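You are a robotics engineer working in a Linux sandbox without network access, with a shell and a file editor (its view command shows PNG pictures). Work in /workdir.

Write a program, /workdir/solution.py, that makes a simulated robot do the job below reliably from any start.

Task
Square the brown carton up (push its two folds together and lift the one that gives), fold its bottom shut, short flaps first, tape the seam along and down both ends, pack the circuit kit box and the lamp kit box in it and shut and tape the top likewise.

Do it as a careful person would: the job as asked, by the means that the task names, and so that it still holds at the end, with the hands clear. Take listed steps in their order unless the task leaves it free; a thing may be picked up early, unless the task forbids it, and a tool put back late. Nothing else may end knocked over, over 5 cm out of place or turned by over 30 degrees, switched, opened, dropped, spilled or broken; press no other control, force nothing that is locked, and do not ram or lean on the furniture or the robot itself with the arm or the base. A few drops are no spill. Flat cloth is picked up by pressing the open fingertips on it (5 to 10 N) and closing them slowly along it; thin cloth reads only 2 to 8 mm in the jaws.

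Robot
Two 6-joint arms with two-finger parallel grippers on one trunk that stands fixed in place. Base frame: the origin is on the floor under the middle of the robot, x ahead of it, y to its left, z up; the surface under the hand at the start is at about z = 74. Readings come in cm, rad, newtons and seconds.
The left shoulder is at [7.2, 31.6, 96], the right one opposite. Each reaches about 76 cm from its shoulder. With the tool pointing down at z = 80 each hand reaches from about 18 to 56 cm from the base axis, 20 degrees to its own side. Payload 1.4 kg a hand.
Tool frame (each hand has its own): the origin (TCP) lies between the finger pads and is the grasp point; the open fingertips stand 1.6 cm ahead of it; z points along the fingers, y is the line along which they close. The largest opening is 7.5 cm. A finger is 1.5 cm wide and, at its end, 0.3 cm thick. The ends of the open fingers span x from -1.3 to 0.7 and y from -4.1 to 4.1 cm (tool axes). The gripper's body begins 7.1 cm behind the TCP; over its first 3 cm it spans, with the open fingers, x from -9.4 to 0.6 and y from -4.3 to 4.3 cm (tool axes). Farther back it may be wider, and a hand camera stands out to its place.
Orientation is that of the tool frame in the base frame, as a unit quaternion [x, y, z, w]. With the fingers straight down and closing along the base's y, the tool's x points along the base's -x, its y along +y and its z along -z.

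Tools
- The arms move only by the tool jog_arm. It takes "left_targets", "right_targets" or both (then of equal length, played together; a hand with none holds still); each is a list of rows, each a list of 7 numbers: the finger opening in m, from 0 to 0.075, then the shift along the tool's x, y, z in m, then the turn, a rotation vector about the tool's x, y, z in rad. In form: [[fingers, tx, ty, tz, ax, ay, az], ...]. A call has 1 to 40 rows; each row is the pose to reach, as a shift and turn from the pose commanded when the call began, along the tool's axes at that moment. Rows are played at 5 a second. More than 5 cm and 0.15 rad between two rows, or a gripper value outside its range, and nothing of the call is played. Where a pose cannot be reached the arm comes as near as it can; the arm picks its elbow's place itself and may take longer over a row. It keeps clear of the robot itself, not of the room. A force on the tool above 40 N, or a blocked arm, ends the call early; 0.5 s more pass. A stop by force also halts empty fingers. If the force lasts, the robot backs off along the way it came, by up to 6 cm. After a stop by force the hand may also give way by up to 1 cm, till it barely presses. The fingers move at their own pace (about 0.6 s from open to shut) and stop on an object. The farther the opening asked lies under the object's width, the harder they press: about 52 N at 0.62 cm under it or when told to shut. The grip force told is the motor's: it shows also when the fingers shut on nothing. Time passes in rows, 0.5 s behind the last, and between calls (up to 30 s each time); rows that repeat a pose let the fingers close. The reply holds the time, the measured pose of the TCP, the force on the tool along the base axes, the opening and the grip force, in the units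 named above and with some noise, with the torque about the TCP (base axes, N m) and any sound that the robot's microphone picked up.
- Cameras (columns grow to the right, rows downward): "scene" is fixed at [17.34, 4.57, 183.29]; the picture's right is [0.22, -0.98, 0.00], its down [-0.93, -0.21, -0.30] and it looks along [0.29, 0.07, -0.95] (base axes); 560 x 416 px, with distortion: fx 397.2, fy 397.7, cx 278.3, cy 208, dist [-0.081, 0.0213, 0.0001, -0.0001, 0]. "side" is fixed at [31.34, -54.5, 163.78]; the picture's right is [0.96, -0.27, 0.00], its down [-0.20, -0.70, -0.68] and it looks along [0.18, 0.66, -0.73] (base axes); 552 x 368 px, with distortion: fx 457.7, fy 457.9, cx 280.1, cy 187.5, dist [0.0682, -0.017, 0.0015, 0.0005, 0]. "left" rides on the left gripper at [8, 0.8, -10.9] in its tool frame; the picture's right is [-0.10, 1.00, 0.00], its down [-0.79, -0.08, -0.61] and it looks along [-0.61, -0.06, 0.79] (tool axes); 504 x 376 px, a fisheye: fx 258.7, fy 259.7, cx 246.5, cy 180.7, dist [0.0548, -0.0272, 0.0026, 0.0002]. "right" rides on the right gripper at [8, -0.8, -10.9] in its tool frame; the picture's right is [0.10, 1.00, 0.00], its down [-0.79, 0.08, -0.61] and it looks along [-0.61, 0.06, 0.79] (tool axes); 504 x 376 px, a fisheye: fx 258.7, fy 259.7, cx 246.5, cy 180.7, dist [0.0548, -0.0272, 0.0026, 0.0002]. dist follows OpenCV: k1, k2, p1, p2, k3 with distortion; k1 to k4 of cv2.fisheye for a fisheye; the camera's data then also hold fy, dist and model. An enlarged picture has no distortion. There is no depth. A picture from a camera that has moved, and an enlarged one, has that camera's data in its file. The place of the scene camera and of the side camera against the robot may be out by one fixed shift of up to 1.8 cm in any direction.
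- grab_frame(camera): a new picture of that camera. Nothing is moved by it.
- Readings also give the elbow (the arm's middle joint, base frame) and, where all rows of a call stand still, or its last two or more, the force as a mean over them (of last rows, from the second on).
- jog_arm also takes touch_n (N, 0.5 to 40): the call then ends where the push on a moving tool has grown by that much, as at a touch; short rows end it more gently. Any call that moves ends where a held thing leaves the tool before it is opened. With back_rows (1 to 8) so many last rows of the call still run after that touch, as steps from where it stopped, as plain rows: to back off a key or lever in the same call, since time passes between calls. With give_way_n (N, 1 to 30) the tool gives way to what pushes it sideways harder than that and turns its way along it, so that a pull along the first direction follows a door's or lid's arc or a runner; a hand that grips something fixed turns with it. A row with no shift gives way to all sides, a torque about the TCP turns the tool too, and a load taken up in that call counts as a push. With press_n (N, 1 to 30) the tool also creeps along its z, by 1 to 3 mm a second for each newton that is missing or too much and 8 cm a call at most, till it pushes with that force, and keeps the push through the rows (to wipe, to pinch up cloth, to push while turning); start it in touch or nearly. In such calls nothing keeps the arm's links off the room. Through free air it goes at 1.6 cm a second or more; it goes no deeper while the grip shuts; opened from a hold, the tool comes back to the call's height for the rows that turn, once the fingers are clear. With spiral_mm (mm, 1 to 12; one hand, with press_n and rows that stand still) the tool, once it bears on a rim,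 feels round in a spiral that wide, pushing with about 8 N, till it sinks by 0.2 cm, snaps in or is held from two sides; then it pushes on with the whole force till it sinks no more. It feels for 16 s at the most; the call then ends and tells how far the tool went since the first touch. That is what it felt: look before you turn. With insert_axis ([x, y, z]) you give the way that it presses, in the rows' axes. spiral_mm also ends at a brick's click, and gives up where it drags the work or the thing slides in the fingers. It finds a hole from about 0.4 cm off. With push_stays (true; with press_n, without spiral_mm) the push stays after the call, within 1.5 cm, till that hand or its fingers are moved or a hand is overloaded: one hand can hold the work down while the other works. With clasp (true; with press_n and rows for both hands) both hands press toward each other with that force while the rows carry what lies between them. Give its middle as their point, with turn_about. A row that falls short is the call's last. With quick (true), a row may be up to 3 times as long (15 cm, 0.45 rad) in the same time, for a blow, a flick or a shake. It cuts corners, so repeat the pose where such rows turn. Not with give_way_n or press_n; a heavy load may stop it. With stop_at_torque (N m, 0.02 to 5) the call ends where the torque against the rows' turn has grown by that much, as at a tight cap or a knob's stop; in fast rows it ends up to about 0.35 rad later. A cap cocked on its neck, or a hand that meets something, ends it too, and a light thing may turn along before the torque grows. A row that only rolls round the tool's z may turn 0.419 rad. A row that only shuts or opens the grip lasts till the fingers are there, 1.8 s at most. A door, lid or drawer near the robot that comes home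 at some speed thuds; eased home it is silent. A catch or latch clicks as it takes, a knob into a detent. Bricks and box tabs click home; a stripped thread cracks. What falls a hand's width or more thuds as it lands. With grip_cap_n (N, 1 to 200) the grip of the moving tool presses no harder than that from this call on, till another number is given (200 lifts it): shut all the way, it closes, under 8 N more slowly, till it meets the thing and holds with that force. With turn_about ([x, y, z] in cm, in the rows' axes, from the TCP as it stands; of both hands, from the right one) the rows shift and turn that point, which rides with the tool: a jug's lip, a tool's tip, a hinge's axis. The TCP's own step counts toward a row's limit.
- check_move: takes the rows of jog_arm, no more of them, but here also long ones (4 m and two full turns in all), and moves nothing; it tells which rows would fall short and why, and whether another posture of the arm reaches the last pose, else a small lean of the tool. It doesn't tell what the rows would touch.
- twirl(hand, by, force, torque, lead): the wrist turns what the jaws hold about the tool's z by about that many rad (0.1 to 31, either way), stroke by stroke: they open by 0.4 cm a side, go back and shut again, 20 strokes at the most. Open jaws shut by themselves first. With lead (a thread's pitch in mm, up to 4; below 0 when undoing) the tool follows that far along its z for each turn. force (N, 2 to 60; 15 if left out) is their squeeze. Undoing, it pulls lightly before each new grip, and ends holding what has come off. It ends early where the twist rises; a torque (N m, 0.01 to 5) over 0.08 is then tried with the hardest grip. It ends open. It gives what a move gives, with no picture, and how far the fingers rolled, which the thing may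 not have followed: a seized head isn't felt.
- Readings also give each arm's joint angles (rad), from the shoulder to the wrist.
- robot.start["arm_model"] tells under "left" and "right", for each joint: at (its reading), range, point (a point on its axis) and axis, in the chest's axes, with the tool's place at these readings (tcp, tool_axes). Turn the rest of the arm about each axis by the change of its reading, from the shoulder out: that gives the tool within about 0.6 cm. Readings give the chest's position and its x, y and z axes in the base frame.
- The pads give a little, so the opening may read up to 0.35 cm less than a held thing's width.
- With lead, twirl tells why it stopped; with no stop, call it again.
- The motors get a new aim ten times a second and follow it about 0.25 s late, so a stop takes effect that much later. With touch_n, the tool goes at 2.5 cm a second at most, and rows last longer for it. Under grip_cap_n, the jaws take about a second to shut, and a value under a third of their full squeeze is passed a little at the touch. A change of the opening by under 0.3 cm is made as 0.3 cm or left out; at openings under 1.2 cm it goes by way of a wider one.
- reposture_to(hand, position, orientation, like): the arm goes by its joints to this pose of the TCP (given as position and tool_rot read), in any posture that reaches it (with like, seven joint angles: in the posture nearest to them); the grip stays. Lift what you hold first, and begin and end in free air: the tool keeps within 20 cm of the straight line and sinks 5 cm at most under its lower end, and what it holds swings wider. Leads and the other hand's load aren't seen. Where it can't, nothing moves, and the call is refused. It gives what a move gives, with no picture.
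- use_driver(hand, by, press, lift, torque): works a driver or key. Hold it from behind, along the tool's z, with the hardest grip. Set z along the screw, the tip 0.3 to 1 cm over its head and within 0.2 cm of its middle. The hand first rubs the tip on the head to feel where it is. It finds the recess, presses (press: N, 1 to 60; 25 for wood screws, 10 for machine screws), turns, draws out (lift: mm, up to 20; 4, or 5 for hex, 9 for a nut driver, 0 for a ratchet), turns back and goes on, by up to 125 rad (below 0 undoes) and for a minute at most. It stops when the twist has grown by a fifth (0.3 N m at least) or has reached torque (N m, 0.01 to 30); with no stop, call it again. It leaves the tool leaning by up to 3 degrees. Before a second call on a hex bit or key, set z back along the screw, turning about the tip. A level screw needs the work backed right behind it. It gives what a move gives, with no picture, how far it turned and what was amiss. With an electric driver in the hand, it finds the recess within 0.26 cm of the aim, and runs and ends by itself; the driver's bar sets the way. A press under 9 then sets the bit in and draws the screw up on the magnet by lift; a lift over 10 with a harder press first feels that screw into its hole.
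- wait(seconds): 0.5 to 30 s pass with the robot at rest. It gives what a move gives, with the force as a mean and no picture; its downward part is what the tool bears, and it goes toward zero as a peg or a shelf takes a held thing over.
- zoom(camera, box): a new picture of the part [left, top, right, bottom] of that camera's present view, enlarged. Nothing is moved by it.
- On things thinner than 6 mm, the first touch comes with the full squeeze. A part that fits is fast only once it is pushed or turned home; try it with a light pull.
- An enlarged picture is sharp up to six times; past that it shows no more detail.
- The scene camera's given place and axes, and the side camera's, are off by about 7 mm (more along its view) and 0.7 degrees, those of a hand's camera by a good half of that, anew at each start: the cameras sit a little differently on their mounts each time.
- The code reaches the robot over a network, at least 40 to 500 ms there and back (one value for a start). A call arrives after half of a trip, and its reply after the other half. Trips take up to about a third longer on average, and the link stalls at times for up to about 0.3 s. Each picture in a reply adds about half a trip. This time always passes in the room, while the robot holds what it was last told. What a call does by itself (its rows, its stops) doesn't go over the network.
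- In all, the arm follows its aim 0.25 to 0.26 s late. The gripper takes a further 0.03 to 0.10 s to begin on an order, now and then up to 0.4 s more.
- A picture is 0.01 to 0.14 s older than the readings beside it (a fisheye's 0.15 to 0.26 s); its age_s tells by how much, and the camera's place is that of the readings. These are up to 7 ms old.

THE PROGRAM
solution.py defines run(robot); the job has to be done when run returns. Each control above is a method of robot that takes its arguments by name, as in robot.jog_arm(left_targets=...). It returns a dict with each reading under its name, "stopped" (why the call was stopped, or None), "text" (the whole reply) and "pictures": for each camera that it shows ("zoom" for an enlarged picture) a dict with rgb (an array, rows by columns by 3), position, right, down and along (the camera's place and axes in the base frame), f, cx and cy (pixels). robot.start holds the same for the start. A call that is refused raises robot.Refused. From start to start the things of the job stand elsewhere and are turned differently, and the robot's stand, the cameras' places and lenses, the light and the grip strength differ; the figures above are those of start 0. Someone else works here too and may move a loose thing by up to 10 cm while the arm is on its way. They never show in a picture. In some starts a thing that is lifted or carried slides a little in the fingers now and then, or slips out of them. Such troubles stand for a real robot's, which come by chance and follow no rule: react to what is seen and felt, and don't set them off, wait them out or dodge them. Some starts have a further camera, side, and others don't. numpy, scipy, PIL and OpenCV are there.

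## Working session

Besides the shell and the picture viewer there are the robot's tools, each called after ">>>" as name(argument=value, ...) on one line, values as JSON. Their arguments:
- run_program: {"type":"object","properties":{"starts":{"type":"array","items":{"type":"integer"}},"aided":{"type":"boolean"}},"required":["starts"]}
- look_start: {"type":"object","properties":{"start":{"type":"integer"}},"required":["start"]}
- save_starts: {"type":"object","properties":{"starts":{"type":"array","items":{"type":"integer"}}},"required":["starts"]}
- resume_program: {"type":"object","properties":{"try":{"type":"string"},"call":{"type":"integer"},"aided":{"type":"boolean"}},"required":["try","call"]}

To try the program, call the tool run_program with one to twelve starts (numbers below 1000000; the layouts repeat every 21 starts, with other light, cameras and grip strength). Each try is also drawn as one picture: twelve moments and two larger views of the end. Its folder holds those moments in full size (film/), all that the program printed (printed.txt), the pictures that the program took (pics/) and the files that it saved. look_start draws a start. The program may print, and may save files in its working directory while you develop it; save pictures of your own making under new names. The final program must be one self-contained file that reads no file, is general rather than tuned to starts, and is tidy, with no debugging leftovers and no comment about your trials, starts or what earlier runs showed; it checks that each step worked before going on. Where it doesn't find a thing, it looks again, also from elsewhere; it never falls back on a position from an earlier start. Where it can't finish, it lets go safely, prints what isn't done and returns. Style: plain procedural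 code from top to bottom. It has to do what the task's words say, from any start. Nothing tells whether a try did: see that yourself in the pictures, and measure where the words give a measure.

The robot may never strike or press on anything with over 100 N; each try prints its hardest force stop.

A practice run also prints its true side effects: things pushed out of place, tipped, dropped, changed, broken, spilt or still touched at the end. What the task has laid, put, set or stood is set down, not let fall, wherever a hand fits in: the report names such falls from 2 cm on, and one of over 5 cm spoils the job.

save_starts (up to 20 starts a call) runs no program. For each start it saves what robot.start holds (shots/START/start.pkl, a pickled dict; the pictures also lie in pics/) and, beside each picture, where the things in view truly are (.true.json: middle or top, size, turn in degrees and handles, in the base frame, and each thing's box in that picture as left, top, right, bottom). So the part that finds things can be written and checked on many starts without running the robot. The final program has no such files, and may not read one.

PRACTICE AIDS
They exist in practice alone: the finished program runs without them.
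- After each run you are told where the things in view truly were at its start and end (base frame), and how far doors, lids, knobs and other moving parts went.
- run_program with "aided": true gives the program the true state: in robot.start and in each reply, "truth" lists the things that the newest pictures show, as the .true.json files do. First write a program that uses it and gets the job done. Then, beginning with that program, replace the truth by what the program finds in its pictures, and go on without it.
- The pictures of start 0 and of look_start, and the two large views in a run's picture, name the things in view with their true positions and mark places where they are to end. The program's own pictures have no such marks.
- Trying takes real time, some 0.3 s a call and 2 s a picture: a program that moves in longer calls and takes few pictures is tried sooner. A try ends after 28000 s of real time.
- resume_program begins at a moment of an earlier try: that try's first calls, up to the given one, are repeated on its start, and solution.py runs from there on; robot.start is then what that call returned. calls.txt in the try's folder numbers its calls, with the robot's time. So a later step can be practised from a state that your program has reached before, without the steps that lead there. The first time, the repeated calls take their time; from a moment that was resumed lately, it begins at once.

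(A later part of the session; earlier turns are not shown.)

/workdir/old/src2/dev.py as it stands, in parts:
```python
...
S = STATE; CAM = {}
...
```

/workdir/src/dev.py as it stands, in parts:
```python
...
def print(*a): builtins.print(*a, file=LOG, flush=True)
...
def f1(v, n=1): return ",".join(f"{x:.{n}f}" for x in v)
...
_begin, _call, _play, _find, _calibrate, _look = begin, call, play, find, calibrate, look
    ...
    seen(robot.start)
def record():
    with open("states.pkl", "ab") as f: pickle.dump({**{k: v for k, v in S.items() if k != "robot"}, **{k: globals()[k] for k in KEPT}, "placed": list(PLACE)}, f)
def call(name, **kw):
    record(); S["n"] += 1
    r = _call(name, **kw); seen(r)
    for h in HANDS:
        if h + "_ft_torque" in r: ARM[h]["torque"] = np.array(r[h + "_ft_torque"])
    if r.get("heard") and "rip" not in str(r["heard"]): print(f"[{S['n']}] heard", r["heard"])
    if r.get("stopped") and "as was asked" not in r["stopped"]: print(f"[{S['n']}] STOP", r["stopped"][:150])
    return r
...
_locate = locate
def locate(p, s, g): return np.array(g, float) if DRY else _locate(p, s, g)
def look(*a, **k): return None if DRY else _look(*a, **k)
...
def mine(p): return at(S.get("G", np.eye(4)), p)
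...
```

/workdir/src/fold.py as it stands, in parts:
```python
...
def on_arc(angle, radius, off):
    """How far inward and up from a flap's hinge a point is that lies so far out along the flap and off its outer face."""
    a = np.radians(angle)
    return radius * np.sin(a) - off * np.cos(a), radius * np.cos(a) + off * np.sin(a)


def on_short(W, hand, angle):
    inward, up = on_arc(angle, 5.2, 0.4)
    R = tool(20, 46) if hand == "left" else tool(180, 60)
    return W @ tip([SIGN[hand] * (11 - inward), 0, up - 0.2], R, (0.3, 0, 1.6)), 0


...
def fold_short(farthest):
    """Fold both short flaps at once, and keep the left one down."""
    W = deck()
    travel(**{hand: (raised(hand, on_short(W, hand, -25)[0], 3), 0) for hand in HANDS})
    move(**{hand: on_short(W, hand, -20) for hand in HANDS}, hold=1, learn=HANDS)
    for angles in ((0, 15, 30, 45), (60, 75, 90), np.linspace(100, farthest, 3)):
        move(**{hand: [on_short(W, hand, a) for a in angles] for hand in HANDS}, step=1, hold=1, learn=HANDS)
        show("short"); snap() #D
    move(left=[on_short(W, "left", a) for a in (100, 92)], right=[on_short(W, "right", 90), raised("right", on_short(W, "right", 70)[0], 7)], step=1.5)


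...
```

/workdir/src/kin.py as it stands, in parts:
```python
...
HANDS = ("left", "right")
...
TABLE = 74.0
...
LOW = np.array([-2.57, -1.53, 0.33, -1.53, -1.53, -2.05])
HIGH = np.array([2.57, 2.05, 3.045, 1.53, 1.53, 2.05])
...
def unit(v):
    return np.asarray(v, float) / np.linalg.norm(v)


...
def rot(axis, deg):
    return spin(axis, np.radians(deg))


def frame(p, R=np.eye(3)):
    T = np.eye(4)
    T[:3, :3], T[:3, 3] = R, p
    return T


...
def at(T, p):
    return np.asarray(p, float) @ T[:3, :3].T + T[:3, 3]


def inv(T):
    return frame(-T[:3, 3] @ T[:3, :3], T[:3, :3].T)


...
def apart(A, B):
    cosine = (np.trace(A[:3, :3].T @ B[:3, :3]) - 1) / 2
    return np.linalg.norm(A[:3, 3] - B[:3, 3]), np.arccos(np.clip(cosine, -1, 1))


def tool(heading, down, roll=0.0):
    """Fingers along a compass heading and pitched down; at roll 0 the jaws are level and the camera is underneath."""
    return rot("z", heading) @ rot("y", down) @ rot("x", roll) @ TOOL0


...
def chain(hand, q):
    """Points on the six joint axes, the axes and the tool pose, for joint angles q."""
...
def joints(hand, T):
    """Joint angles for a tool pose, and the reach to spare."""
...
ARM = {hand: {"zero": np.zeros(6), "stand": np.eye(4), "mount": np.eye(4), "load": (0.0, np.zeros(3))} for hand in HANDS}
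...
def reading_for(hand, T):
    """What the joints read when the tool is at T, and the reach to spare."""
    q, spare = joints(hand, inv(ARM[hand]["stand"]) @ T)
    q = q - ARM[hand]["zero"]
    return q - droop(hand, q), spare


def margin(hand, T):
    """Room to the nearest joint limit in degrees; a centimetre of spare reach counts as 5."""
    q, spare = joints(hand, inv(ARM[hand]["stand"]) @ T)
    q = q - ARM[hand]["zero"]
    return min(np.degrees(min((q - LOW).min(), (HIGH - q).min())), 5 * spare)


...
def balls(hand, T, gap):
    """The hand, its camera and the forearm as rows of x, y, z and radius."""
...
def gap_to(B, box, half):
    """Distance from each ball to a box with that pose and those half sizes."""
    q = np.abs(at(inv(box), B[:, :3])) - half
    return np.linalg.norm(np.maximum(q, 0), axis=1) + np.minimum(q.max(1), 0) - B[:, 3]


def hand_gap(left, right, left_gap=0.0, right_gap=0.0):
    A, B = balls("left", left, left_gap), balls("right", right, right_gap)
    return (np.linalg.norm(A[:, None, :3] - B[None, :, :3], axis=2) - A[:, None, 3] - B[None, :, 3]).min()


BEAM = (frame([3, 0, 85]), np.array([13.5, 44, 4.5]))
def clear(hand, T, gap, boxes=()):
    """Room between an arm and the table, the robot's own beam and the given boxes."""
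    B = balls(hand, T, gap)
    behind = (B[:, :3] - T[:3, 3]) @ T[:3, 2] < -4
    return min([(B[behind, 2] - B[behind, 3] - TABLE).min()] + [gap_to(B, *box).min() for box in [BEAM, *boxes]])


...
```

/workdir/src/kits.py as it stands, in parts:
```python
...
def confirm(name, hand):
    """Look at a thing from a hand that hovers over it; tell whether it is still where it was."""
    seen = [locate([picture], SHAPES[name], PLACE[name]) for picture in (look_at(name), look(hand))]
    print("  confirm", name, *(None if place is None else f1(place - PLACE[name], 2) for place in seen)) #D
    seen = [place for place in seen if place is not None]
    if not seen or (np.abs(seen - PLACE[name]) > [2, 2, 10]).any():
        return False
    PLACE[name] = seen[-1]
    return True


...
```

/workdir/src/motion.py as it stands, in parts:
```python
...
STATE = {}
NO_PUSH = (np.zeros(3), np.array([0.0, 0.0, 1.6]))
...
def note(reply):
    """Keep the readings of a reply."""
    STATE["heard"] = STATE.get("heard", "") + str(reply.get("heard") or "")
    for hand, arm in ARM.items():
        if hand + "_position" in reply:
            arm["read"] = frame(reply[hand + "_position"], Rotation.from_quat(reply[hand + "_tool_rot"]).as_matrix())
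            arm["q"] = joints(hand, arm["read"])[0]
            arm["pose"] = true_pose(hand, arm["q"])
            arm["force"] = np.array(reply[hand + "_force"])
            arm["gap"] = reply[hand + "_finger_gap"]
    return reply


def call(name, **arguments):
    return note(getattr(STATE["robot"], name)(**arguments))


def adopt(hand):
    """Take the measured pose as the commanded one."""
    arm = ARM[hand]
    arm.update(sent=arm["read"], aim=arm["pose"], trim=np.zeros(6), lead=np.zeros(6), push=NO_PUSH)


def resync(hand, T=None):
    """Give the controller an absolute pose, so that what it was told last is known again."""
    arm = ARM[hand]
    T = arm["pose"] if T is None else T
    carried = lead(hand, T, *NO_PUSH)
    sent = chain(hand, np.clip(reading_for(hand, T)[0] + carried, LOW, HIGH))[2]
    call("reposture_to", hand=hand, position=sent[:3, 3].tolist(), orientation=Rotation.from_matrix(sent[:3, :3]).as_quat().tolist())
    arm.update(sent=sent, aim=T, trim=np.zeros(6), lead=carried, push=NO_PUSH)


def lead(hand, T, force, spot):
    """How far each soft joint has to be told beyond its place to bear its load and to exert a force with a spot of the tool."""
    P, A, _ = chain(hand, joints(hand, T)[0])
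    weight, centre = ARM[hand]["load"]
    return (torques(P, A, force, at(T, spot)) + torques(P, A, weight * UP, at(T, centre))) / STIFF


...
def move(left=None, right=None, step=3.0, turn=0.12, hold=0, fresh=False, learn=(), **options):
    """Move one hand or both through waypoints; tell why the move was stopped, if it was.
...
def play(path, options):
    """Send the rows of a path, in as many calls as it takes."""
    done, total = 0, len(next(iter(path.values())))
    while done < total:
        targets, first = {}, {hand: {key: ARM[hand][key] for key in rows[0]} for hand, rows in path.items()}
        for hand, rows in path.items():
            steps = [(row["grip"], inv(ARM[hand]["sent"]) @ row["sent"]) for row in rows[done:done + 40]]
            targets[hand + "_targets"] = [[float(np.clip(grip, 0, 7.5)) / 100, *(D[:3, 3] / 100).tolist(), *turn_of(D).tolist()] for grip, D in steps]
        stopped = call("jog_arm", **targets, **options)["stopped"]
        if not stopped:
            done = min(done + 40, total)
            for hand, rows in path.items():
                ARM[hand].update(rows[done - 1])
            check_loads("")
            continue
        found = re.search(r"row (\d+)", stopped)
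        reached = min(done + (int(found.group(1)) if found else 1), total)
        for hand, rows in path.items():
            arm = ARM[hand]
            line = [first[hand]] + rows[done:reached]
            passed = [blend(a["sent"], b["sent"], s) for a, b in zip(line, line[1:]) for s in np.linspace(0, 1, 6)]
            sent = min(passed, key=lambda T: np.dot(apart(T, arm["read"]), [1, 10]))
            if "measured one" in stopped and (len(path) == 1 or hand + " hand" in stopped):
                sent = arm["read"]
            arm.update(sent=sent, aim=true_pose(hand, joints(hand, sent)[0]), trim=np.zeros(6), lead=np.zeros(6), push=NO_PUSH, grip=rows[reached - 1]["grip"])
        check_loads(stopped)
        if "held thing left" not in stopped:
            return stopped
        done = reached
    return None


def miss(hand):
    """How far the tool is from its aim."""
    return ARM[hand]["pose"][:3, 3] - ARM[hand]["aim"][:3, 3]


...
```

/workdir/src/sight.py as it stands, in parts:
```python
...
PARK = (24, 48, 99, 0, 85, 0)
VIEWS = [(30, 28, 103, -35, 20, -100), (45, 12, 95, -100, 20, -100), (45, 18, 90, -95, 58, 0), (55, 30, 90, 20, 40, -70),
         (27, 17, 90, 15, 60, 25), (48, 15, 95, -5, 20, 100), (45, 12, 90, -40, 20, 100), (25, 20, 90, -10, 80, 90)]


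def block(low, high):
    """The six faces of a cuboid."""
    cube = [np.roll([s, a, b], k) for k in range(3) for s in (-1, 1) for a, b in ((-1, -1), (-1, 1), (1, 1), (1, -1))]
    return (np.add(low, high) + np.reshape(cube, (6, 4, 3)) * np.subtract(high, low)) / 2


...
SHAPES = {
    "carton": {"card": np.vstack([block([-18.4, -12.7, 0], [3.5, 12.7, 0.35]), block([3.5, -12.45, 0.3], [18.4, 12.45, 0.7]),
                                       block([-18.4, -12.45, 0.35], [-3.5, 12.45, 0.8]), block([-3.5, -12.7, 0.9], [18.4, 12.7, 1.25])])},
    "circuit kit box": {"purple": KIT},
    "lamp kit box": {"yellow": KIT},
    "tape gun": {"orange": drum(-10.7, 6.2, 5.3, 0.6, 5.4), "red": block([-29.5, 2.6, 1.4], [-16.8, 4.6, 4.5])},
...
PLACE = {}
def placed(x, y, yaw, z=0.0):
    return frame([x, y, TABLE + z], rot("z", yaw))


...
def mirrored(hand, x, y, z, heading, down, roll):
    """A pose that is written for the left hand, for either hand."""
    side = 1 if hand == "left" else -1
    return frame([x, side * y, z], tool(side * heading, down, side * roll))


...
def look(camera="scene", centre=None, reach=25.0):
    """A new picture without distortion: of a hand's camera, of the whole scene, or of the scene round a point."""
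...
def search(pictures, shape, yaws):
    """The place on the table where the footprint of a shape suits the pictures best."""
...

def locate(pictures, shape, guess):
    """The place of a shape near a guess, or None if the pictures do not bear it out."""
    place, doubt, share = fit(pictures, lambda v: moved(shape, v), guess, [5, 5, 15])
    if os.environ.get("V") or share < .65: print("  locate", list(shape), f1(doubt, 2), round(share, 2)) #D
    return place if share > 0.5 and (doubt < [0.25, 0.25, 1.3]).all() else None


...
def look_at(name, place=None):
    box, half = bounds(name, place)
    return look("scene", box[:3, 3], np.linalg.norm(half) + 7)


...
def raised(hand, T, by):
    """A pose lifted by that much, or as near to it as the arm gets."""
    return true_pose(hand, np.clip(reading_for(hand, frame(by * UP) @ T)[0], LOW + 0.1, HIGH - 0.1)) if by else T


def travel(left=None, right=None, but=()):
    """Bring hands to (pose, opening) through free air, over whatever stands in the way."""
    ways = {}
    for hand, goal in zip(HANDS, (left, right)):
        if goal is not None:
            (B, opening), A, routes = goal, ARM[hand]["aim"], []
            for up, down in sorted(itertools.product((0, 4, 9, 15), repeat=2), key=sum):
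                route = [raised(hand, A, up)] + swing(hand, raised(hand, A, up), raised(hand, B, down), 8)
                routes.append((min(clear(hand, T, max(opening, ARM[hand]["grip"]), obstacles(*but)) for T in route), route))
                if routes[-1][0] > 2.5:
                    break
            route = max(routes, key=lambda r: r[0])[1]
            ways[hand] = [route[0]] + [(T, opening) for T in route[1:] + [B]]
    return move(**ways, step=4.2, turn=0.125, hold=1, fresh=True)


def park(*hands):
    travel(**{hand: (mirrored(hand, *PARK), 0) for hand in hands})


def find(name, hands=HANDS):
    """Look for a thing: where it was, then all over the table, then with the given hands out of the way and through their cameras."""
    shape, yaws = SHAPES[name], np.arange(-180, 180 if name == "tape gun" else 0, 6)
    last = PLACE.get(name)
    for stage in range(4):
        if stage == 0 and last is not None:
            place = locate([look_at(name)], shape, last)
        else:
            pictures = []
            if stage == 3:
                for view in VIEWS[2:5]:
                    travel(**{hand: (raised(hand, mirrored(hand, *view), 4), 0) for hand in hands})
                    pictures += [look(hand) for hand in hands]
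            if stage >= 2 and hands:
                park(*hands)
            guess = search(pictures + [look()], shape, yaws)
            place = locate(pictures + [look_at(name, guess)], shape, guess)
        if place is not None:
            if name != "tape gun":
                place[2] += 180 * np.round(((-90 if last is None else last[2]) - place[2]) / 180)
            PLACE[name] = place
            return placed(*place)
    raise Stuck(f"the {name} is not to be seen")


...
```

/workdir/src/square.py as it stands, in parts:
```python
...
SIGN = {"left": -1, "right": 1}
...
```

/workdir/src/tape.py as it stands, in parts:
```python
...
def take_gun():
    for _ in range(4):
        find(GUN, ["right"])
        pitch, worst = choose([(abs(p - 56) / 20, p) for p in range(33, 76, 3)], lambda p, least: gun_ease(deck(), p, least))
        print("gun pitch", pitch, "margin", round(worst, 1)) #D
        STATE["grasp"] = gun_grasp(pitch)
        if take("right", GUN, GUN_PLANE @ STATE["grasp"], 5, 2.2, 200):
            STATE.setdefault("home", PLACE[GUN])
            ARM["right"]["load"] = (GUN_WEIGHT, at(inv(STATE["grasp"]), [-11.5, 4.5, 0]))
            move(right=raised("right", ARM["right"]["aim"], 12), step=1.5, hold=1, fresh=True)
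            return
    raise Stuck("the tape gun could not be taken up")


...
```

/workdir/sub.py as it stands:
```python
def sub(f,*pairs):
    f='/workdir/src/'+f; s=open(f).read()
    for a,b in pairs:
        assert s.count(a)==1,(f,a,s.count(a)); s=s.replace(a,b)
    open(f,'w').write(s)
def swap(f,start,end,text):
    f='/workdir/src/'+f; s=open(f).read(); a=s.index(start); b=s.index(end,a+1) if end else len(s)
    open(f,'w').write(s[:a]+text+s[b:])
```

```bash
cd /workdir && cat runs/085_start2/log.txt | cut -c1-900; for s in 083_start0 083_start2 083_start3 084_start9 084_start11 084_start10; do echo $s; grep -E "\] (ready|press [-0-9]+|top|held|tilt) roller" runs/$s/log.txt | awk '{print $2,$5,$6,$8,$9}' | grep -E "^(ready|held)" ; done
```

```text
['stopped', 'text', 't', 'right_position', 'right_tool_rot', 'right_force', 'right_ft_torque', 'right_finger_gap', 'right_gripper_force', 'right_joint angles', 'right_elbow', 'right hand out of reach, approached as far as the arm can', "right joints allow a turn about the tool's z of", 'chest position', 'chest axes', 'truth', 'pictures'] t: 96.2
left_position: [23.98, 48.24, 99.1]
left_tool_rot: [0.002, 0.999, 0.002, 0.046]
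left_force: [0.0, 0.5, -1.7]
left_ft_torque: [0.05, 0.0, -0.05]
left_finger_gap: 0.0
left_gripper_force: 44.4
left_joint angles: [-0.716, -0.005, 0.0, 1.775, 1.299, 1.515, -0.717]
left_elbow: [7.41, 31.21, 122.4]
right_position: [17.6, -18.93, 94.46]
right_tool_rot: [0.387, 0.769, 0.508, 0.031]
right_force: [0.5, 2.1, 1.4]
right_ft_torque: [-0.03, 0.05, -0.02]
right_finger_gap: 2.21
right_gripper_force: 0.1
right_joint angles: [-0.527, -0.733, 0.0, 2.836, 1.038, 0.503, 0.405]
right_elbow: [-7.5, -22.1, 115.62]
right hand out of reach, approached as far as the arm can: row 10 (row 10: the arm would meet the robot's body; short by 0.6 cm and 0.0 rad)
right joints allow a turn about the tool's z of: [0.0, 0.0]
chest position: [-0.01, -0.01, 96.0]
chest axes: [[1.0, 0.0, 0.0], [0.0, 1.0, 0.0], [0.0, 0.0, 1.0]] 0.3,0.0,0.6
['stopped', 'text', 't', 'right_position', 'right_tool_rot', 'right_force', 'right_mean force', 'right_ft_torque', 'right_finger_gap', 'right_gripper_force', 'right_joint angles', 'right_elbow', "right joints allow a turn about the tool's z of", 'chest position', 'chest axes', 'truth', 'pictures'] t: 98.8
left_position: [23.98, 48.24, 99.1]
left_tool_rot: [0.002, 0.999, 0.002, 0.046]
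left_force: [-0.2, 0.3, -0.3]
left_mean force: [0.04, 0.29, -0.1]
left_ft_torque: [0.02, 0.03, -0.03]
left_finger_gap: 0.0
left_gripper_force: 43.7
left_joint angles: [-0.716, -0.005, 0.0, 1.775, 1.299, 1.515, -0.717]
left_elbow: [7.41, 31.21, 122.4]
right_position: [17.59, -18.93, 94.44]
right_tool_rot: [0.386, 0.77, 0.508, 0.032]
right_force: [1.1, 0.6, 1.9]
right_mean force: [0.4, 1.6, 1.79]
right_ft_torque: [-0.05, 0.09, 0.02]
right_finger_gap: 2.21
right_gripper_force: 0.0
right_joint angles: [-0.527, -0.733, 0.0, 2.836, 1.038, 0.503, 0.4]
right_elbow: [-7.5, -22.1, 115.62]
right joints allow a turn about the tool's z of: [0.0, 0.0]
chest position: [-0.01, -0.01, 96.0]
chest axes: [[1.0, 0.0, 0.0], [0.0, 1.0, 0.0], [0.0, 0.0, 1.0]] 0.3,0.0,0.6
['stopped', 'text', 't', 'right_position', 'right_tool_rot', 'right_force', 'right_ft_torque', 'right_finger_gap', 'right_gripper_force', 'right_joint angles', 'right_elbow', "right joints allow a turn about the tool's z of", 'chest position', 'chest axes', 'truth', 'pictures'] t: 101.6
left_position: [23.98, 48.23, 99.1]
left_tool_rot: [0.002, 0.999, 0.002, 0.046]
left_force: [-0.4, 0.0, -0.8]
left_ft_torque: [0.06, 0.0, -0.03]
left_finger_gap: 0.0
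left_gripper_force: 43.6
left_joint angles: [-0.716, -0.005, 0.0, 1.775, 1.299, 1.515, -0.717]
left_elbow: [7.41, 31.21, 122.4]
right_position: [21.04, -17.51, 102.54]
right_tool_rot: [0.379, 0.767, 0.517, 0.028]
right_force: [-1.1, -1.1, -2.0]
right_ft_torque: [0.03, -0.01, 0.08]
right_finger_gap: 2.21
right_gripper_force: 0.0
right_joint angles: [-0.269, -0.801, 0.0, 2.569, 0.942, 0.538, 0.897]
right_elbow: [-10.28, -25.5, 114.41]
right joints allow a turn about the tool's z of: [1.047, -1.396]
chest position: [-0.01, -0.01, 96.0]
chest axes: [[1.0, 0.0, 0.0], [0.0, 1.0, 0.0], [0.0, 0.0, 1.0]] -0.1,0.2,0.6
083_start0
ready -17.0,15.2,-22.4 l80 -13.5,-0.1,-4.0 l16
held -18.2,17.7,-22.4 l80 8.1,-0.3,-2.5 l42
ready -13.6,-0.4,-3.5 l17 -13.7,-0.0,-3.9 l17
held 6.6,-0.4,1.1 l46 6.7,0.4,0.4 l45
ready -13.5,-0.1,-3.4 l17 -13.4,-0.1,-4.0 l17
held 7.0,0.7,1.0 l46 7.0,0.3,0.1 l45
083_start2
ready -13.6,0.2,-3.9 l17 -13.7,0.1,-4.0 l17
held 6.6,-0.5,1.2 l47 7.1,0.0,0.7 l45
ready -13.0,-0.7,-3.6 l17 -13.3,-0.2,-4.0 l17
held 6.8,-0.4,0.9 l47 6.8,0.1,0.4 l45
083_start3
ready -13.8,0.5,-3.9 l17 -13.8,0.1,-3.9 l18
held 6.4,-0.5,1.2 l46 7.0,0.0,0.6 l45
ready -13.6,0.3,-3.6 l17 -13.5,-0.0,-4.0 l17
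held 6.5,0.3,0.9 l46 6.7,0.5,0.2 l45
084_start9
ready -13.9,0.2,-4.0 l17 -13.8,0.0,-4.1 l17
held 6.7,-0.4,1.2 l46 7.1,0.1,0.7 l44
ready -13.8,-0.3,-3.8 l17 -13.7,-0.1,-3.9 l17
held 6.6,0.1,0.9 l46 6.9,0.1,0.5 l46
084_start11
ready -13.8,-0.3,-4.1 l17 -13.6,0.2,-4.2 l17
held 6.5,-0.4,1.1 l46 6.9,0.5,0.2 l45
ready -13.6,-0.9,-3.5 l17 -13.4,-0.1,-3.9 l17
held 6.7,-0.2,0.8 l46 6.9,0.3,0.1 l45
084_start10
ready -13.4,0.6,-3.7 l16 -13.5,0.1,-3.9 l17
held 6.4,-0.1,1.2 l47 6.9,-0.1,0.4 l46
ready -13.5,-0.1,-6.8 l15 -13.5,0.0,-6.5 l15
held 6.1,-0.4,1.2 l46 6.8,0.2,0.6 l45
ready -14.1,0.6,-5.7 l18 -14.3,0.1,-6.0 l18
held 6.8,-0.1,1.2 l46 7.0,0.2,0.1 l45
ready -14.1,0.8,-7.1 l17 -14.0,-0.0,-6.9 l17
held 6.5,0.4,1.2 l46 6.9,-0.0,0.4 l45
```

```bash
cd /workdir && for s in 083_start0 083_start2 083_start3 083_start4 083_start5 084_start6 084_start9 084_start10 084_start11 084_start13; do echo "$s: $(grep -E "^tape at|^gun pitch|^flaps .*,(4|5)[0-9]\.[0-9],(4|5)[0-9]\.[0-9] " runs/$s/log.txt | sed -E 's/^flaps ([^ ]*) .*/F \1/; s/tape at/\n   T/; s/gun pitch/g/; s/margin /m/' | tr '\n' '|' | sed 's/||/\n/g')"; done
```

```text
083_start0: |   T 44.0,-9.8,-176.0,66.0 m9.0|F 44.4,-10.1,-174.9,54.7,41.9|g 75 m6.3|g 66 m5.4|g 66 m5.4
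   T 44.4,-12.9,-172.0,54.0 m8.6|F 44.8,-13.5,-173.1,51.1,45.6|g 57 m8.9|
083_start2: |   T 42.2,-10.8,-176.0,54.0 m11.0|F 43.0,-10.2,-173.1,55.8,44.8|g 66 m7.0
   T 43.1,-10.3,-168.0,54.0 m6.3|F 43.3,-11.3,-167.9,50.7,48.1|g 51 m6.9|
083_start3: |   T 42.2,-10.8,-176.0,54.0 m12.0|F 42.1,-10.8,-174.7,52.0,44.0|g 57 m11.9
   T 42.2,-10.8,-164.0,42.0 m9.4|F 42.0,-11.6,-163.6,51.5,50.1|g 39 m7.3|
083_start4: 
083_start5: |   T 42.2,-10.8,-176.0,54.0 m12.0|F 42.9,-10.8,-174.8,51.8,41.2|g 63 m10.7|
084_start6: |   T 44.0,-9.8,-176.0,66.0 m8.3|F 44.2,-9.0,-175.3,46.0,50.2|g 75 m6.9|F 45.2,-9.2,-174.5,46.0,48.5|g 75 m0.4|F 45.3,-6.4,-161.8,49.2,45.6|
084_start9: |   T 42.2,-10.8,-176.0,54.0 m12.0|F 42.5,-9.7,-174.0,53.2,41.4|g 66 m9.7
   T 43.5,-13.3,-172.0,54.0 m9.9|F 44.1,-14.2,-172.1,50.6,43.1|g 48 m10.3|
084_start10: |   T 45.5,-15.6,-184.0,60.0 m11.1|F 45.5,-15.7,-182.8,54.1,43.7|g 60 m5.9|g 60 m1.0|g 57 m-8.2|g 57 m-6.0|
084_start11: |   T 39.9,-8.8,-172.0,60.0 m11.9|F 40.2,-8.8,-172.8,53.1,49.9|g 57 m12.0
   T 40.8,-8.3,-164.0,54.0 m9.1|F 40.8,-8.9,-164.3,50.6,50.5|g 54 m9.0|
084_start13: |   T 40.8,-8.3,-172.0,54.0 m11.8|F 41.4,-7.7,-173.0,52.3,42.1|g 51 m11.8
   T 42.2,-10.8,-164.0,42.0 m9.9|F 41.8,-12.1,-163.5,52.4,50.7|g 36 m6.5|g 33 m1.6|g 33 m1.6|g 33 m1.6|F 43.2,-8.7,-163.7,51.0,48.9|
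```

```bash
cd /workdir && cat > t2.py <<'E'
from sub import *
sub('kin.py',
('''    """Room between an arm and the table, the robot's own beam and the given boxes."""
    B = balls(hand, T, gap)
    behind = (B[:, :3] - T[:3, 3]) @ T[:3, 2] < -4
    return min([(B[behind, 2] - B[behind, 3] - TABLE).min()] + [gap_to(B, *box).min() for box in [BEAM, *boxes]])
''','''    """Room between a hand and the table, its own upper arm, the robot's beam and the given boxes."""
    B = balls(hand, T, gap)
    behind = (B[:, :3] - T[:3, 3]) @ T[:3, 2] < -4
    shoulder, elbow = chain(hand, joints(hand, T)[0])[0][1:3]
    bone, rel = unit(elbow - shoulder), B[:35, :3] - shoulder
    own = np.linalg.norm(rel - np.outer(np.clip(rel @ bone, 0, 26), bone), axis=1) - B[:35, 3] - 3.3
    return min([(B[behind, 2] - B[behind, 3] - TABLE).min(), own.min()] + [gap_to(B, *box).min() for box in [BEAM, *boxes]])
'''))
sub('motion.py',
('''            arm["gap"] = reply[hand + "_finger_gap"]
''','''            arm["gap"] = reply[hand + "_finger_gap"]
            arm["posture"] = list(reply[hand + "_joint angles"])
'''),
('''def resync(hand, T=None):
    """Give the controller an absolute pose, so that what it was told last is known again."""
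    arm = ARM[hand]
    T = arm["pose"] if T is None else T
    carried = lead(hand, T, *NO_PUSH)
    sent = chain(hand, np.clip(reading_for(hand, T)[0] + carried, LOW, HIGH))[2]
    call("reposture_to", hand=hand, position=sent[:3, 3].tolist(), orientation=Rotation.from_matrix(sent[:3, :3]).as_quat().tolist())
    arm.update(sent=sent, aim=T, trim=np.zeros(6), lead=carried, push=NO_PUSH)
''','''def resync(hand):
    """Give the controller the last pose again as an absolute one, so that what it was told is known exactly."""
    arm = ARM[hand]
    print("resync", hand, f1(miss(hand))) #D
    try:
        call("reposture_to", hand=hand, position=arm["sent"][:3, 3].tolist(), like=arm["posture"],
             orientation=Rotation.from_matrix(arm["sent"][:3, :3]).as_quat().tolist())
        arm["lost"] = False
    except STATE["robot"].Refused as why:
        print("refused", why) #D
        adopt(hand)
'''),
('''        stopped = call("jog_arm", **targets, **options)["stopped"]
        if not stopped:
            done = min(done + 40, total)
            for hand, rows in path.items():
                ARM[hand].update(rows[done - 1])
''','''        reply = call("jog_arm", **targets, **options)
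        stopped = reply["stopped"]
        if not stopped:
            done = min(done + 40, total)
            for hand, rows in path.items():
                arm = ARM[hand]
                arm.update(rows[done - 1])
                if f"{hand} hand out of reach" in reply["text"]:
                    print(f"[{S['n']}] SHORT", hand, f1(miss(hand)), re.search(hand + " hand out of reach.*", reply["text"]).group(0)[55:200]) #D
                    arm["lost"] = True
                    if apart(arm["sent"], arm["read"])[0] > 4:
                        arm["sent"] = arm["read"]
'''),
('''push=NO_PUSH, grip=rows[reached - 1]["grip"])''','''push=NO_PUSH, grip=rows[reached - 1]["grip"], lost=True)'''))
sub('sight.py',
('''def locate(pictures, shape, guess):''','''def locate(pictures, shape, guess, loose=1.0):'''),
('''(doubt < [0.25, 0.25, 1.3]).all() else None''','''(doubt / loose < [0.25, 0.25, 1.3]).all() else None'''),
('''    return move(**ways, step=4.2, turn=0.125, hold=1, fresh=True)
''','''    move(**ways, step=4.2, turn=0.125, hold=1, fresh=True)
'''),
('''    travel(**{hand: (mirrored(hand, *PARK), 0) for hand in hands})
''','''    travel(**{hand: (mirrored(hand, *PARK), 0) for hand in hands})
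    for hand in hands:
        if ARM[hand].get("lost") or np.linalg.norm(miss(hand)) > 2.5:
            resync(hand)
'''),
('''                for view in VIEWS[2:5]:
                    travel(**{hand: (raised(hand, mirrored(hand, *view), 4), 0) for hand in hands})
''','''                for view in LOOKOUTS:
                    travel(**{hand: (mirrored(hand, *view), 0) for hand in hands})
'''),
('''

def block(low, high):''','''LOOKOUTS = [(33, 42, 103, 10, 72, 0), (36, 28, 103, -20, 72, 0), (33, 18, 103, -45, 72, 0)]


def block(low, high):'''),
('''(25, 20, 90, -10, 80, 90)]
''','''(25, 20, 90, -10, 80, 90)]
'''))
sub('dev.py',('def locate(p, s, g): return np.array(g, float) if DRY else _locate(p, s, g)','def locate(p, s, g, *a): return np.array(g, float) if DRY else _locate(p, s, g, *a)'),
('''    r = _call(name, **kw); seen(r)
''','''    r = _call(name, **kw); seen(r); watch(r)
'''),
('''def record():''','''def watch(r):
    if DRY or "G" not in S: return
    for t in r.get("truth", []):
        n = t["name"].replace("red ", "")
        if n not in ("tape gun", "circuit kit box", "lamp kit box", "brown carton"): continue
        c = mine(t["centre"]); h = next((h for h in HANDS if (ARM[h].get("held") or {}).get("name") == n), None)
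        if h: c = at(inv(ARM[h]["pose"]), c)
        old = S.setdefault("watch", {}).get(n); key = h or "-"
        if old and old[0] == key:
            d = np.linalg.norm(c - old[1])
            if d < (1.3 if h else 1.0): continue
            if h or n != "brown carton" or S.get("step", 0) < 2 and abs(c[2] - old[1][2]) < .1 and min(np.linalg.norm(ARM[k]["pose"][:3, 3] - c) for k in HANDS) > 12 and not S.get("dragging"):
                if n not in S.get("packed", []) or h: print(f"[{S['n']}] ** {n} {'slid in hand' if h else 'moved'} {f1(c - old[1])} tilt {t.get('tilt')}")
        S["watch"][n] = (key, c)
def record():'''))
sub('kits.py',
('''    seen = [locate([picture], SHAPES[name], PLACE[name]) for picture in (look_at(name), look(hand))]
    print("  confirm", name, *(None if place is None else f1(place - PLACE[name], 2) for place in seen)) #D
    seen = [place for place in seen if place is not None]
    if not seen or (np.abs(seen - PLACE[name]) > [2, 2, 10]).any():
        return False
    PLACE[name] = seen[-1]
    return True
''','''    pictures = (look_at(name), look(hand))
    for loose in (1, 5):
        seen = [locate([picture], SHAPES[name], PLACE[name], loose) for picture in pictures]
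        print("  confirm", name, *(None if place is None else f1(place - PLACE[name], 2) for place in seen)) #D
        seen = [place for place in seen if place is not None]
        if seen:
            if (np.abs(seen - PLACE[name]) > [2, 2, 10]).any():
                break
            PLACE[name] = seen[-1] if loose == 1 else PLACE[name]
            return True
    return False
'''))
sub('fold.py',
('''    inward, up = on_arc(angle, 5.2, 0.4)
    R = tool(20, 46) if hand == "left" else tool(180, 60)
''','''    """Shut fingertips on a short flap: aslant at first, so that they do not slip and let the walls skew, then along the seam."""
    inward, up = on_arc(angle, 5.2, 0.4)
    slant = np.clip((75 - angle) / 40, 0, 1)
    R = tool(20 + 35 * slant, 46) if hand == "left" else tool(180 - 55 * slant, 60 - 14 * slant)
'''),
('''    for angles in ((0, 15, 30, 45), (60, 75, 90), np.linspace(100, farthest, 3)):''','''    for angles in ((0, 15, 25, 35), (48, 60, 75, 90), np.linspace(100, farthest, 3)):'''))
E
python3 t2.py; cat > t1.py <<'E'
exec(open('/workdir/s1.py').read())
for v in LOOKOUTS: T=mirrored('left',*v); print(margin('left',T), clear('left',T,0), hand_gap(T,mirrored('right',*v)))
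for h in HANDS:
  for pl in ((43.7,-2.3,-95),(41.5,11.7,-96.7),(45,-15,-95)):
    for top in (17.8,10.7):
        W=placed(*pl,top)
        fl=[(W@frame([0,k*7.6,3.75]),np.array([11,.2,3.75])) for k in (-1,1)]
        print(h,pl,top,[(round(margin(h,on_short(W,h,a)[0])),round(clear(h,on_short(W,h,a)[0],0,fl),1)) for a in (-25,0,35,48,60,75,90,120)])
W=placed(43,-3,-95,17.8)
for h in HANDS:
    for a in (0,15,25,35,48,60):
        T=on_short(W,h,a)[0]; n=(inv(W)@T)[:3,:3].T@np.array([-SIGN[h]*np.cos(np.radians(a)),0,-np.sin(np.radians(a))]); print(h,a,round(abs(n[1])/n[2],2),end='; ')
        fl=W@frame([SIGN[h]*11,0,0],rot('y',-SIGN[h]*a))@frame([0,0,3.75]); print(gap_to(balls(h,T,0)[np.r_[2:10,12:35]],fl,np.array([.2,7.3,3.75])).min().round(1))
E
python3 t1.py
```

```text
17.835611434888154 11.969742256134843 53.75972292037022
17.641768007831065 12.405944552343616 44.20543966924535
17.108255817762476 12.741850133042686 21.984545492844333
left (43.7, -2.3, -95) 17.8 [(64, np.float64(4.9)), (63, np.float64(4.0)), (65, np.float64(3.2)), (64, np.float64(2.9)), (61, np.float64(2.3)), (55, np.float64(1.9)), (56, np.float64(1.1)), (56, np.float64(1.0))]
left (43.7, -2.3, -95) 10.7 [(55, np.float64(4.9)), (57, np.float64(4.0)), (59, np.float64(3.2)), (61, np.float64(2.9)), (64, np.float64(2.3)), (56, np.float64(1.9)), (56, np.float64(1.1)), (56, np.float64(1.0))]
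left (41.5, 11.7, -96.7) 17.8 [(55, np.float64(4.9)), (55, np.float64(4.0)), (58, np.float64(3.2)), (55, np.float64(2.9)), (50, np.float64(2.3)), (40, np.float64(1.9)), (44, np.float64(1.1)), (46, np.float64(1.0))]
left (41.5, 11.7, -96.7) 10.7 [(48, np.float64(4.9)), (48, np.float64(4.0)), (46, np.float64(3.2)), (49, np.float64(2.9)), (52, np.float64(2.3)), (47, np.float64(1.9)), (47, np.float64(1.1)), (46, np.float64(1.0))]
left (45, -15, -95) 17.8 [(53, np.float64(4.9)), (47, np.float64(4.0)), (41, np.float64(3.2)), (39, np.float64(2.9)), (36, np.float64(2.3)), (30, np.float64(1.9)), (32, np.float64(1.1)), (39, np.float64(1.0))]
left (45, -15, -95) 10.7 [(70, np.float64(4.9)), (63, np.float64(4.0)), (56, np.float64(3.2)), (54, np.float64(2.9)), (50, np.float64(2.3)), (43, np.float64(1.9)), (44, np.float64(1.1)), (49, np.float64(1.0))]
right (43.7, -2.3, -95) 17.8 [(56, np.float64(4.9)), (60, np.float64(4.0)), (61, np.float64(3.2)), (57, np.float64(3.6)), (46, np.float64(3.7)), (30, np.float64(4.3)), (33, np.float64(3.5)), (39, np.float64(3.0))]
right (43.7, -2.3, -95) 10.7 [(45, np.float64(4.9)), (47, np.float64(4.0)), (50, np.float64(3.2)), (58, np.float64(3.6)), (62, np.float64(3.7)), (45, np.float64(4.3)), (48, np.float64(3.5)), (53, np.float64(3.0))]
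right (41.5, 11.7, -96.7) 17.8 [(64, np.float64(4.9)), (62, np.float64(4.0)), (62, np.float64(3.2)), (55, np.float64(3.6)), (42, np.float64(3.7)), (25, np.float64(4.3)), (27, np.float64(3.5)), (34, np.float64(3.0))]
right (41.5, 11.7, -96.7) 10.7 [(56, np.float64(4.9)), (62, np.float64(4.0)), (67, np.float64(3.2)), (72, np.float64(3.6)), (59, np.float64(3.7)), (40, np.float64(4.3)), (41, np.float64(3.5)), (46, np.float64(3.0))]
right (45, -15, -95) 17.8 [(58, np.float64(4.9)), (59, np.float64(4.0)), (58, np.float64(3.2)), (50, np.float64(3.6)), (36, np.float64(3.7)), (21, np.float64(4.3)), (24, np.float64(3.5)), (30, np.float64(3.0))]
right (45, -15, -95) 10.7 [(46, np.float64(4.9)), (47, np.float64(4.0)), (46, np.float64(3.2)), (56, np.float64(3.6)), (52, np.float64(3.7)), (36, np.float64(4.3)), (39, np.float64(3.5)), (40, np.float64(3.0))]
left 0 2.06; 0.6
left 15 1.39; 1.1
left 25 1.12; 1.5
left 35 0.91; 1.9
left 48 0.53; 2.6
left 60 0.3; 2.9
right 0 2.06; 0.6
right 15 1.39; 1.1
right 25 1.12; 1.5
right 35 0.91; 1.9
right 48 0.44; 2.7
right 60 0.18; 3.1
```

```bash
cd /workdir && cat > t2.py <<'E'
from sub import *
sub('fold.py',
('''    slant = np.clip((75 - angle) / 40, 0, 1)
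    R = tool(20 + 35 * slant, 46) if hand == "left" else tool(180 - 55 * slant, 60 - 14 * slant)
''','''    slant = np.clip((85 - angle) / 40, 0, 1)
    R = tool(20 + 38 * slant, 46) if hand == "left" else tool(180 - 58 * slant, 60 - 14 * slant)
'''),
('''((0, 15, 25, 35), (48, 60, 75, 90),''','''((0, 15, 30, 45), (55, 65, 77, 90),'''))
E
python3 t2.py; grep -A42 "tape the bottom" runs/084_start10/log.txt | grep -v " c " | cut -c1-150; grep -h "  tape " runs/08[34]*/log.txt | cut -c1-100 | head -50
```

```text
==== [106] tape the bottom
[110] held L 41.2,-15.2,92.9 e0.1,0.1,-0.5/0 F1,-1,9 g4.8 
flaps 45.5,-16.3,-182.0,90.0,90.0 0.09,0.10,0.79,10.00,10.00 1.0
gun pitch 60 margin 5.9
  confirm tape gun 0.07,0.07,0.19 0.15,0.25,0.93
[119] gripped R 61.1,-39.4,76.7 e0.0,0.0,-0.2/0 F6,-1,2 g2.2 
[122] ready roller true -13.4,0.6,-3.7 l16 read -13.5,0.1,-3.9 l17 F11,-2,-7 dc-0.1,0.4 z86.6 y179 
[122]  L 40.9,-15.2,91.9 e-0.1,0.1,-1.5/1 F1,-2,23 g4.8 
[123] press 4.0 roller true -12.5,0.6,-4.6 l16 read -12.1,-0.0,-4.8 l16 F-16,2,-3 dc-0.1,0.4 z86.6 y179 
[124] press 7.0 roller true -12.4,0.7,-4.2 l17 read -11.9,0.0,-4.2 l16 F-17,2,-2 dc-0.1,0.4 z86.6 y179 rip
[125] up roller true -12.5,0.5,-2.7 l19 read -11.6,-0.2,-2.8 l17 F-17,2,-3 dc-0.1,0.4 z86.6 y179 rip
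[126] up roller true -12.5,0.5,-1.1 l21 read -11.6,-0.1,-1.2 l19 F-10,-1,-6 dc-0.1,0.4 z86.6 y179 rip
[127] up roller true -7.2,-1.6,1.2 l14 read -6.5,-2.5,1.1 l12 F-9,3,2 dc-0.1,0.4 z86.6 y179 rip
  track 0.1,-0.0,0.5
[129] high roller true -12.1,-0.2,3.8 l25 read -11.6,-0.5,3.6 l25 F-4,1,-0 dc0.0,0.4 z86.6 y179 
  track -0.0,-0.0,-0.0
[131] over roller true -10.4,0.1,2.3 l27 read -10.1,-0.1,2.1 l26 F-10,3,-1 dc-0.0,0.3 z86.6 y179 
[132] land roller true -10.2,0.5,1.2 l28 read -9.7,0.3,0.6 l27 F-3,2,8 dc-0.0,0.3 z86.6 y179 rip
[133] press roller true -9.7,0.4,1.1 l32 read -9.2,0.3,0.6 l31 F-6,2,5 dc-0.0,0.3 z86.6 y179 
  track 0.1,-0.0,0.7
[137] top roller true -3.5,0.1,1.2 l37 read -2.8,0.1,0.6 l36 F-5,0,5 dc0.1,0.3 z86.6 y179 rip, rip, rip
  track -0.0,0.0,0.2
[139] top roller true 1.4,0.4,1.2 l42 read 2.0,0.1,0.5 l41 F-4,-0,4 dc0.1,0.4 z86.6 y179 rip, rip
  track -0.1,0.0,-1.4
[141] top roller true 6.4,-0.0,1.2 l47 read 6.9,-0.1,0.5 l46 F-3,2,5 dc-0.1,0.4 z86.6 y179 rip, rip
  track 0.0,-0.0,0.2
[144] held roller true 6.4,-0.1,1.2 l47 read 6.9,-0.1,0.4 l46 F-1,1,5 dc-0.1,0.6 z86.6 y179 
[144]  L 48.3,-15.3,91.8 e-0.4,0.3,-1.1/2 F-4,3,22 g0.0 
[145] edge roller true 9.8,-0.1,1.1 l49 read 10.1,0.1,0.5 l48 F-2,-0,4 dc-0.1,0.8 z86.6 y179 rip, rip
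  track 0.0,-0.5,0.6
[147] corner roller true 13.3,-0.0,0.9 l52 read 13.7,-0.8,0.3 l51 F-1,1,-2 dc-0.0,0.3 z86.6 y179 
[149] corner roller true 12.7,0.6,-1.9 l54 read 13.0,-0.4,-2.4 l54 F-0,4,-2 dc-0.0,0.3 z86.6 y179 
[150] press -4.0 roller true 12.6,0.5,-2.5 l53 read 12.6,-0.1,-2.7 l53 F4,-1,-7 dc-0.0,0.3 z86.6 y179 
[151] press -7.0 roller true 12.5,0.6,-2.3 l53 read 12.4,0.1,-2.4 l54 F6,-3,-7 dc-0.0,0.3 z86.6 y179 rip
[152] down roller true 12.4,0.4,-3.5 l53 read 12.4,0.1,-3.6 l53 F8,1,-1 dc-0.0,0.3 z86.6 y179 
[153] down roller true 12.5,0.6,-5.1 l49 read 12.3,0.1,-5.0 l50 F6,1,-2 dc-0.0,0.3 z86.6 y179 rip
[154] tilt roller true 12.4,0.3,-4.8 l45 read 12.1,-0.1,-4.9 l46 F9,-3,-8 dc-0.2,0.3 z86.6 y179 
[155] heard snap
[155] tilt roller true 12.8,0.1,-4.9 l39 read 12.0,-0.2,-4.8 l41 F11,-2,-8 dc-0.4,0.2 z86.6 y180 snap
flaps 45.8,-16.4,-180.8,90.0,90.0 0.09,0.08,0.62,10.00,10.00 0.96
  tape 0.55,0.56,0.56,0.57,0.56,0.55,0.57,0.57,0.58,0.56,0.55
--
Stopped: the tape does not run all along the seam and down both ends. Not done: tape the bottom, pack the kit boxes, fold the top shut, tape the top.
  tape 0.00,0.00,-0.00,-0.02,-0.19,-0.21,-0.18,-0.02,-0.01,-0.01,0.01
  tape 0.02,0.01,0.01,-0.02,-0.02
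  tape -0.02,-0.02,-0.02,-0.01,-0.02
  tape 0.54,0.56,0.55,0.56,0.55,0.55,0.55,0.55,0.53,0.51,0.52
  tape 0.31,0.28,0.35,0.32,0.37
  tape 0.68,0.67,0.60,0.60,0.57
  tape 0.53,0.52,0.51,0.53,0.54,0.55,0.57,0.54,0.53,0.53,0.52
  tape 0.39,0.37,0.38,0.39,0.38
  tape 0.58,0.54,0.53,0.52,0.51
  tape 0.55,0.54,0.55,0.56,0.55,0.55,0.56,0.56,0.53,0.53,0.51
  tape 0.29,0.33,0.34,0.38,0.39
  tape 0.68,0.69,0.63,0.58,0.56
  tape 0.51,0.51,0.56,0.54,0.54,0.57,0.55,0.54,0.53,0.54,0.53
  tape 0.34,0.34,0.34,0.40,0.39
  tape 0.55,0.52,0.50,0.51,0.53
  tape 0.56,0.53,0.54,0.53,0.52,0.51,0.48,0.47,0.46,0.43,0.39
  tape 0.30,0.26,0.29,0.31,0.30
  tape 0.65,0.65,0.59,0.52,0.57
  tape 0.52,0.54,0.54,0.53,0.52,0.51,0.49,0.48,0.47,0.45,0.45
  tape 0.35,0.30,0.33,0.34,0.35
  tape 0.54,0.52,0.47,0.51,0.46
  tape 0.48,0.49,0.49,0.51,0.52,0.51,0.52,0.52,0.53,0.52,0.52
  tape 0.30,0.30,0.34,0.32,0.30
  tape 0.61,0.62,0.60,0.54,0.52
  tape 0.55,0.56,0.56,0.57,0.56,0.55,0.57,0.57,0.58,0.56,0.55
  tape -0.06,-0.06,-0.05,-0.03,-0.07
  tape 0.68,0.60,0.64,0.65,0.60
  tape 0.59,0.57,0.56,0.56,0.55,0.57,0.56,0.56,0.55,0.54,0.56
  tape 0.01,-0.00,0.02,0.01,0.01
  tape 0.68,0.62,0.63,0.56,0.60
  tape 0.58,0.58,0.56,0.57,0.58,0.56,0.55,0.57,0.56,0.56,0.55
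  tape 0.04,0.04,0.03,0.05,0.07
  tape 0.66,0.65,0.62,0.59,0.58
  tape 0.56,0.57,0.58,0.55,0.56,0.57,0.56,0.57,0.56,0.55,0.56
  tape 0.00,-0.01,-0.01,0.01,0.02
  tape 0.66,0.64,0.60,0.60,0.57
  tape 0.57,0.57,0.56,0.56,0.57,0.56,0.57,0.56,0.53,0.54,0.52
  tape 0.25,0.26,0.28,0.29,0.30
  tape 0.71,0.66,0.64,0.61,0.55
  tape 0.55,0.55,0.56,0.56,0.55,0.54,0.53,0.53,0.52,0.50,0.49
  tape 0.32,0.26,0.26,0.29,0.28
  tape 0.55,0.53,0.49,0.49,0.50
  tape 0.57,0.54,0.52,0.52,0.50,0.49,0.46,0.41,0.40,0.35,0.30
  tape 0.28,0.26,0.30,0.33,0.31
  tape 0.67,0.63,0.59,0.57,0.56
  tape 0.52,0.53,0.51,0.53,0.51,0.49,0.46,0.45,0.46,0.42,0.40
  tape 0.22,0.23,0.28,0.26,0.28
  tape 0.00,-0.03,0.00,-0.02,0.00
  tape 0.56,0.54,0.53,0.55,0.54,0.56,0.53,0.55,0.51,0.51,0.48
  tape 0.27,0.25,0.26,0.26,0.26
```

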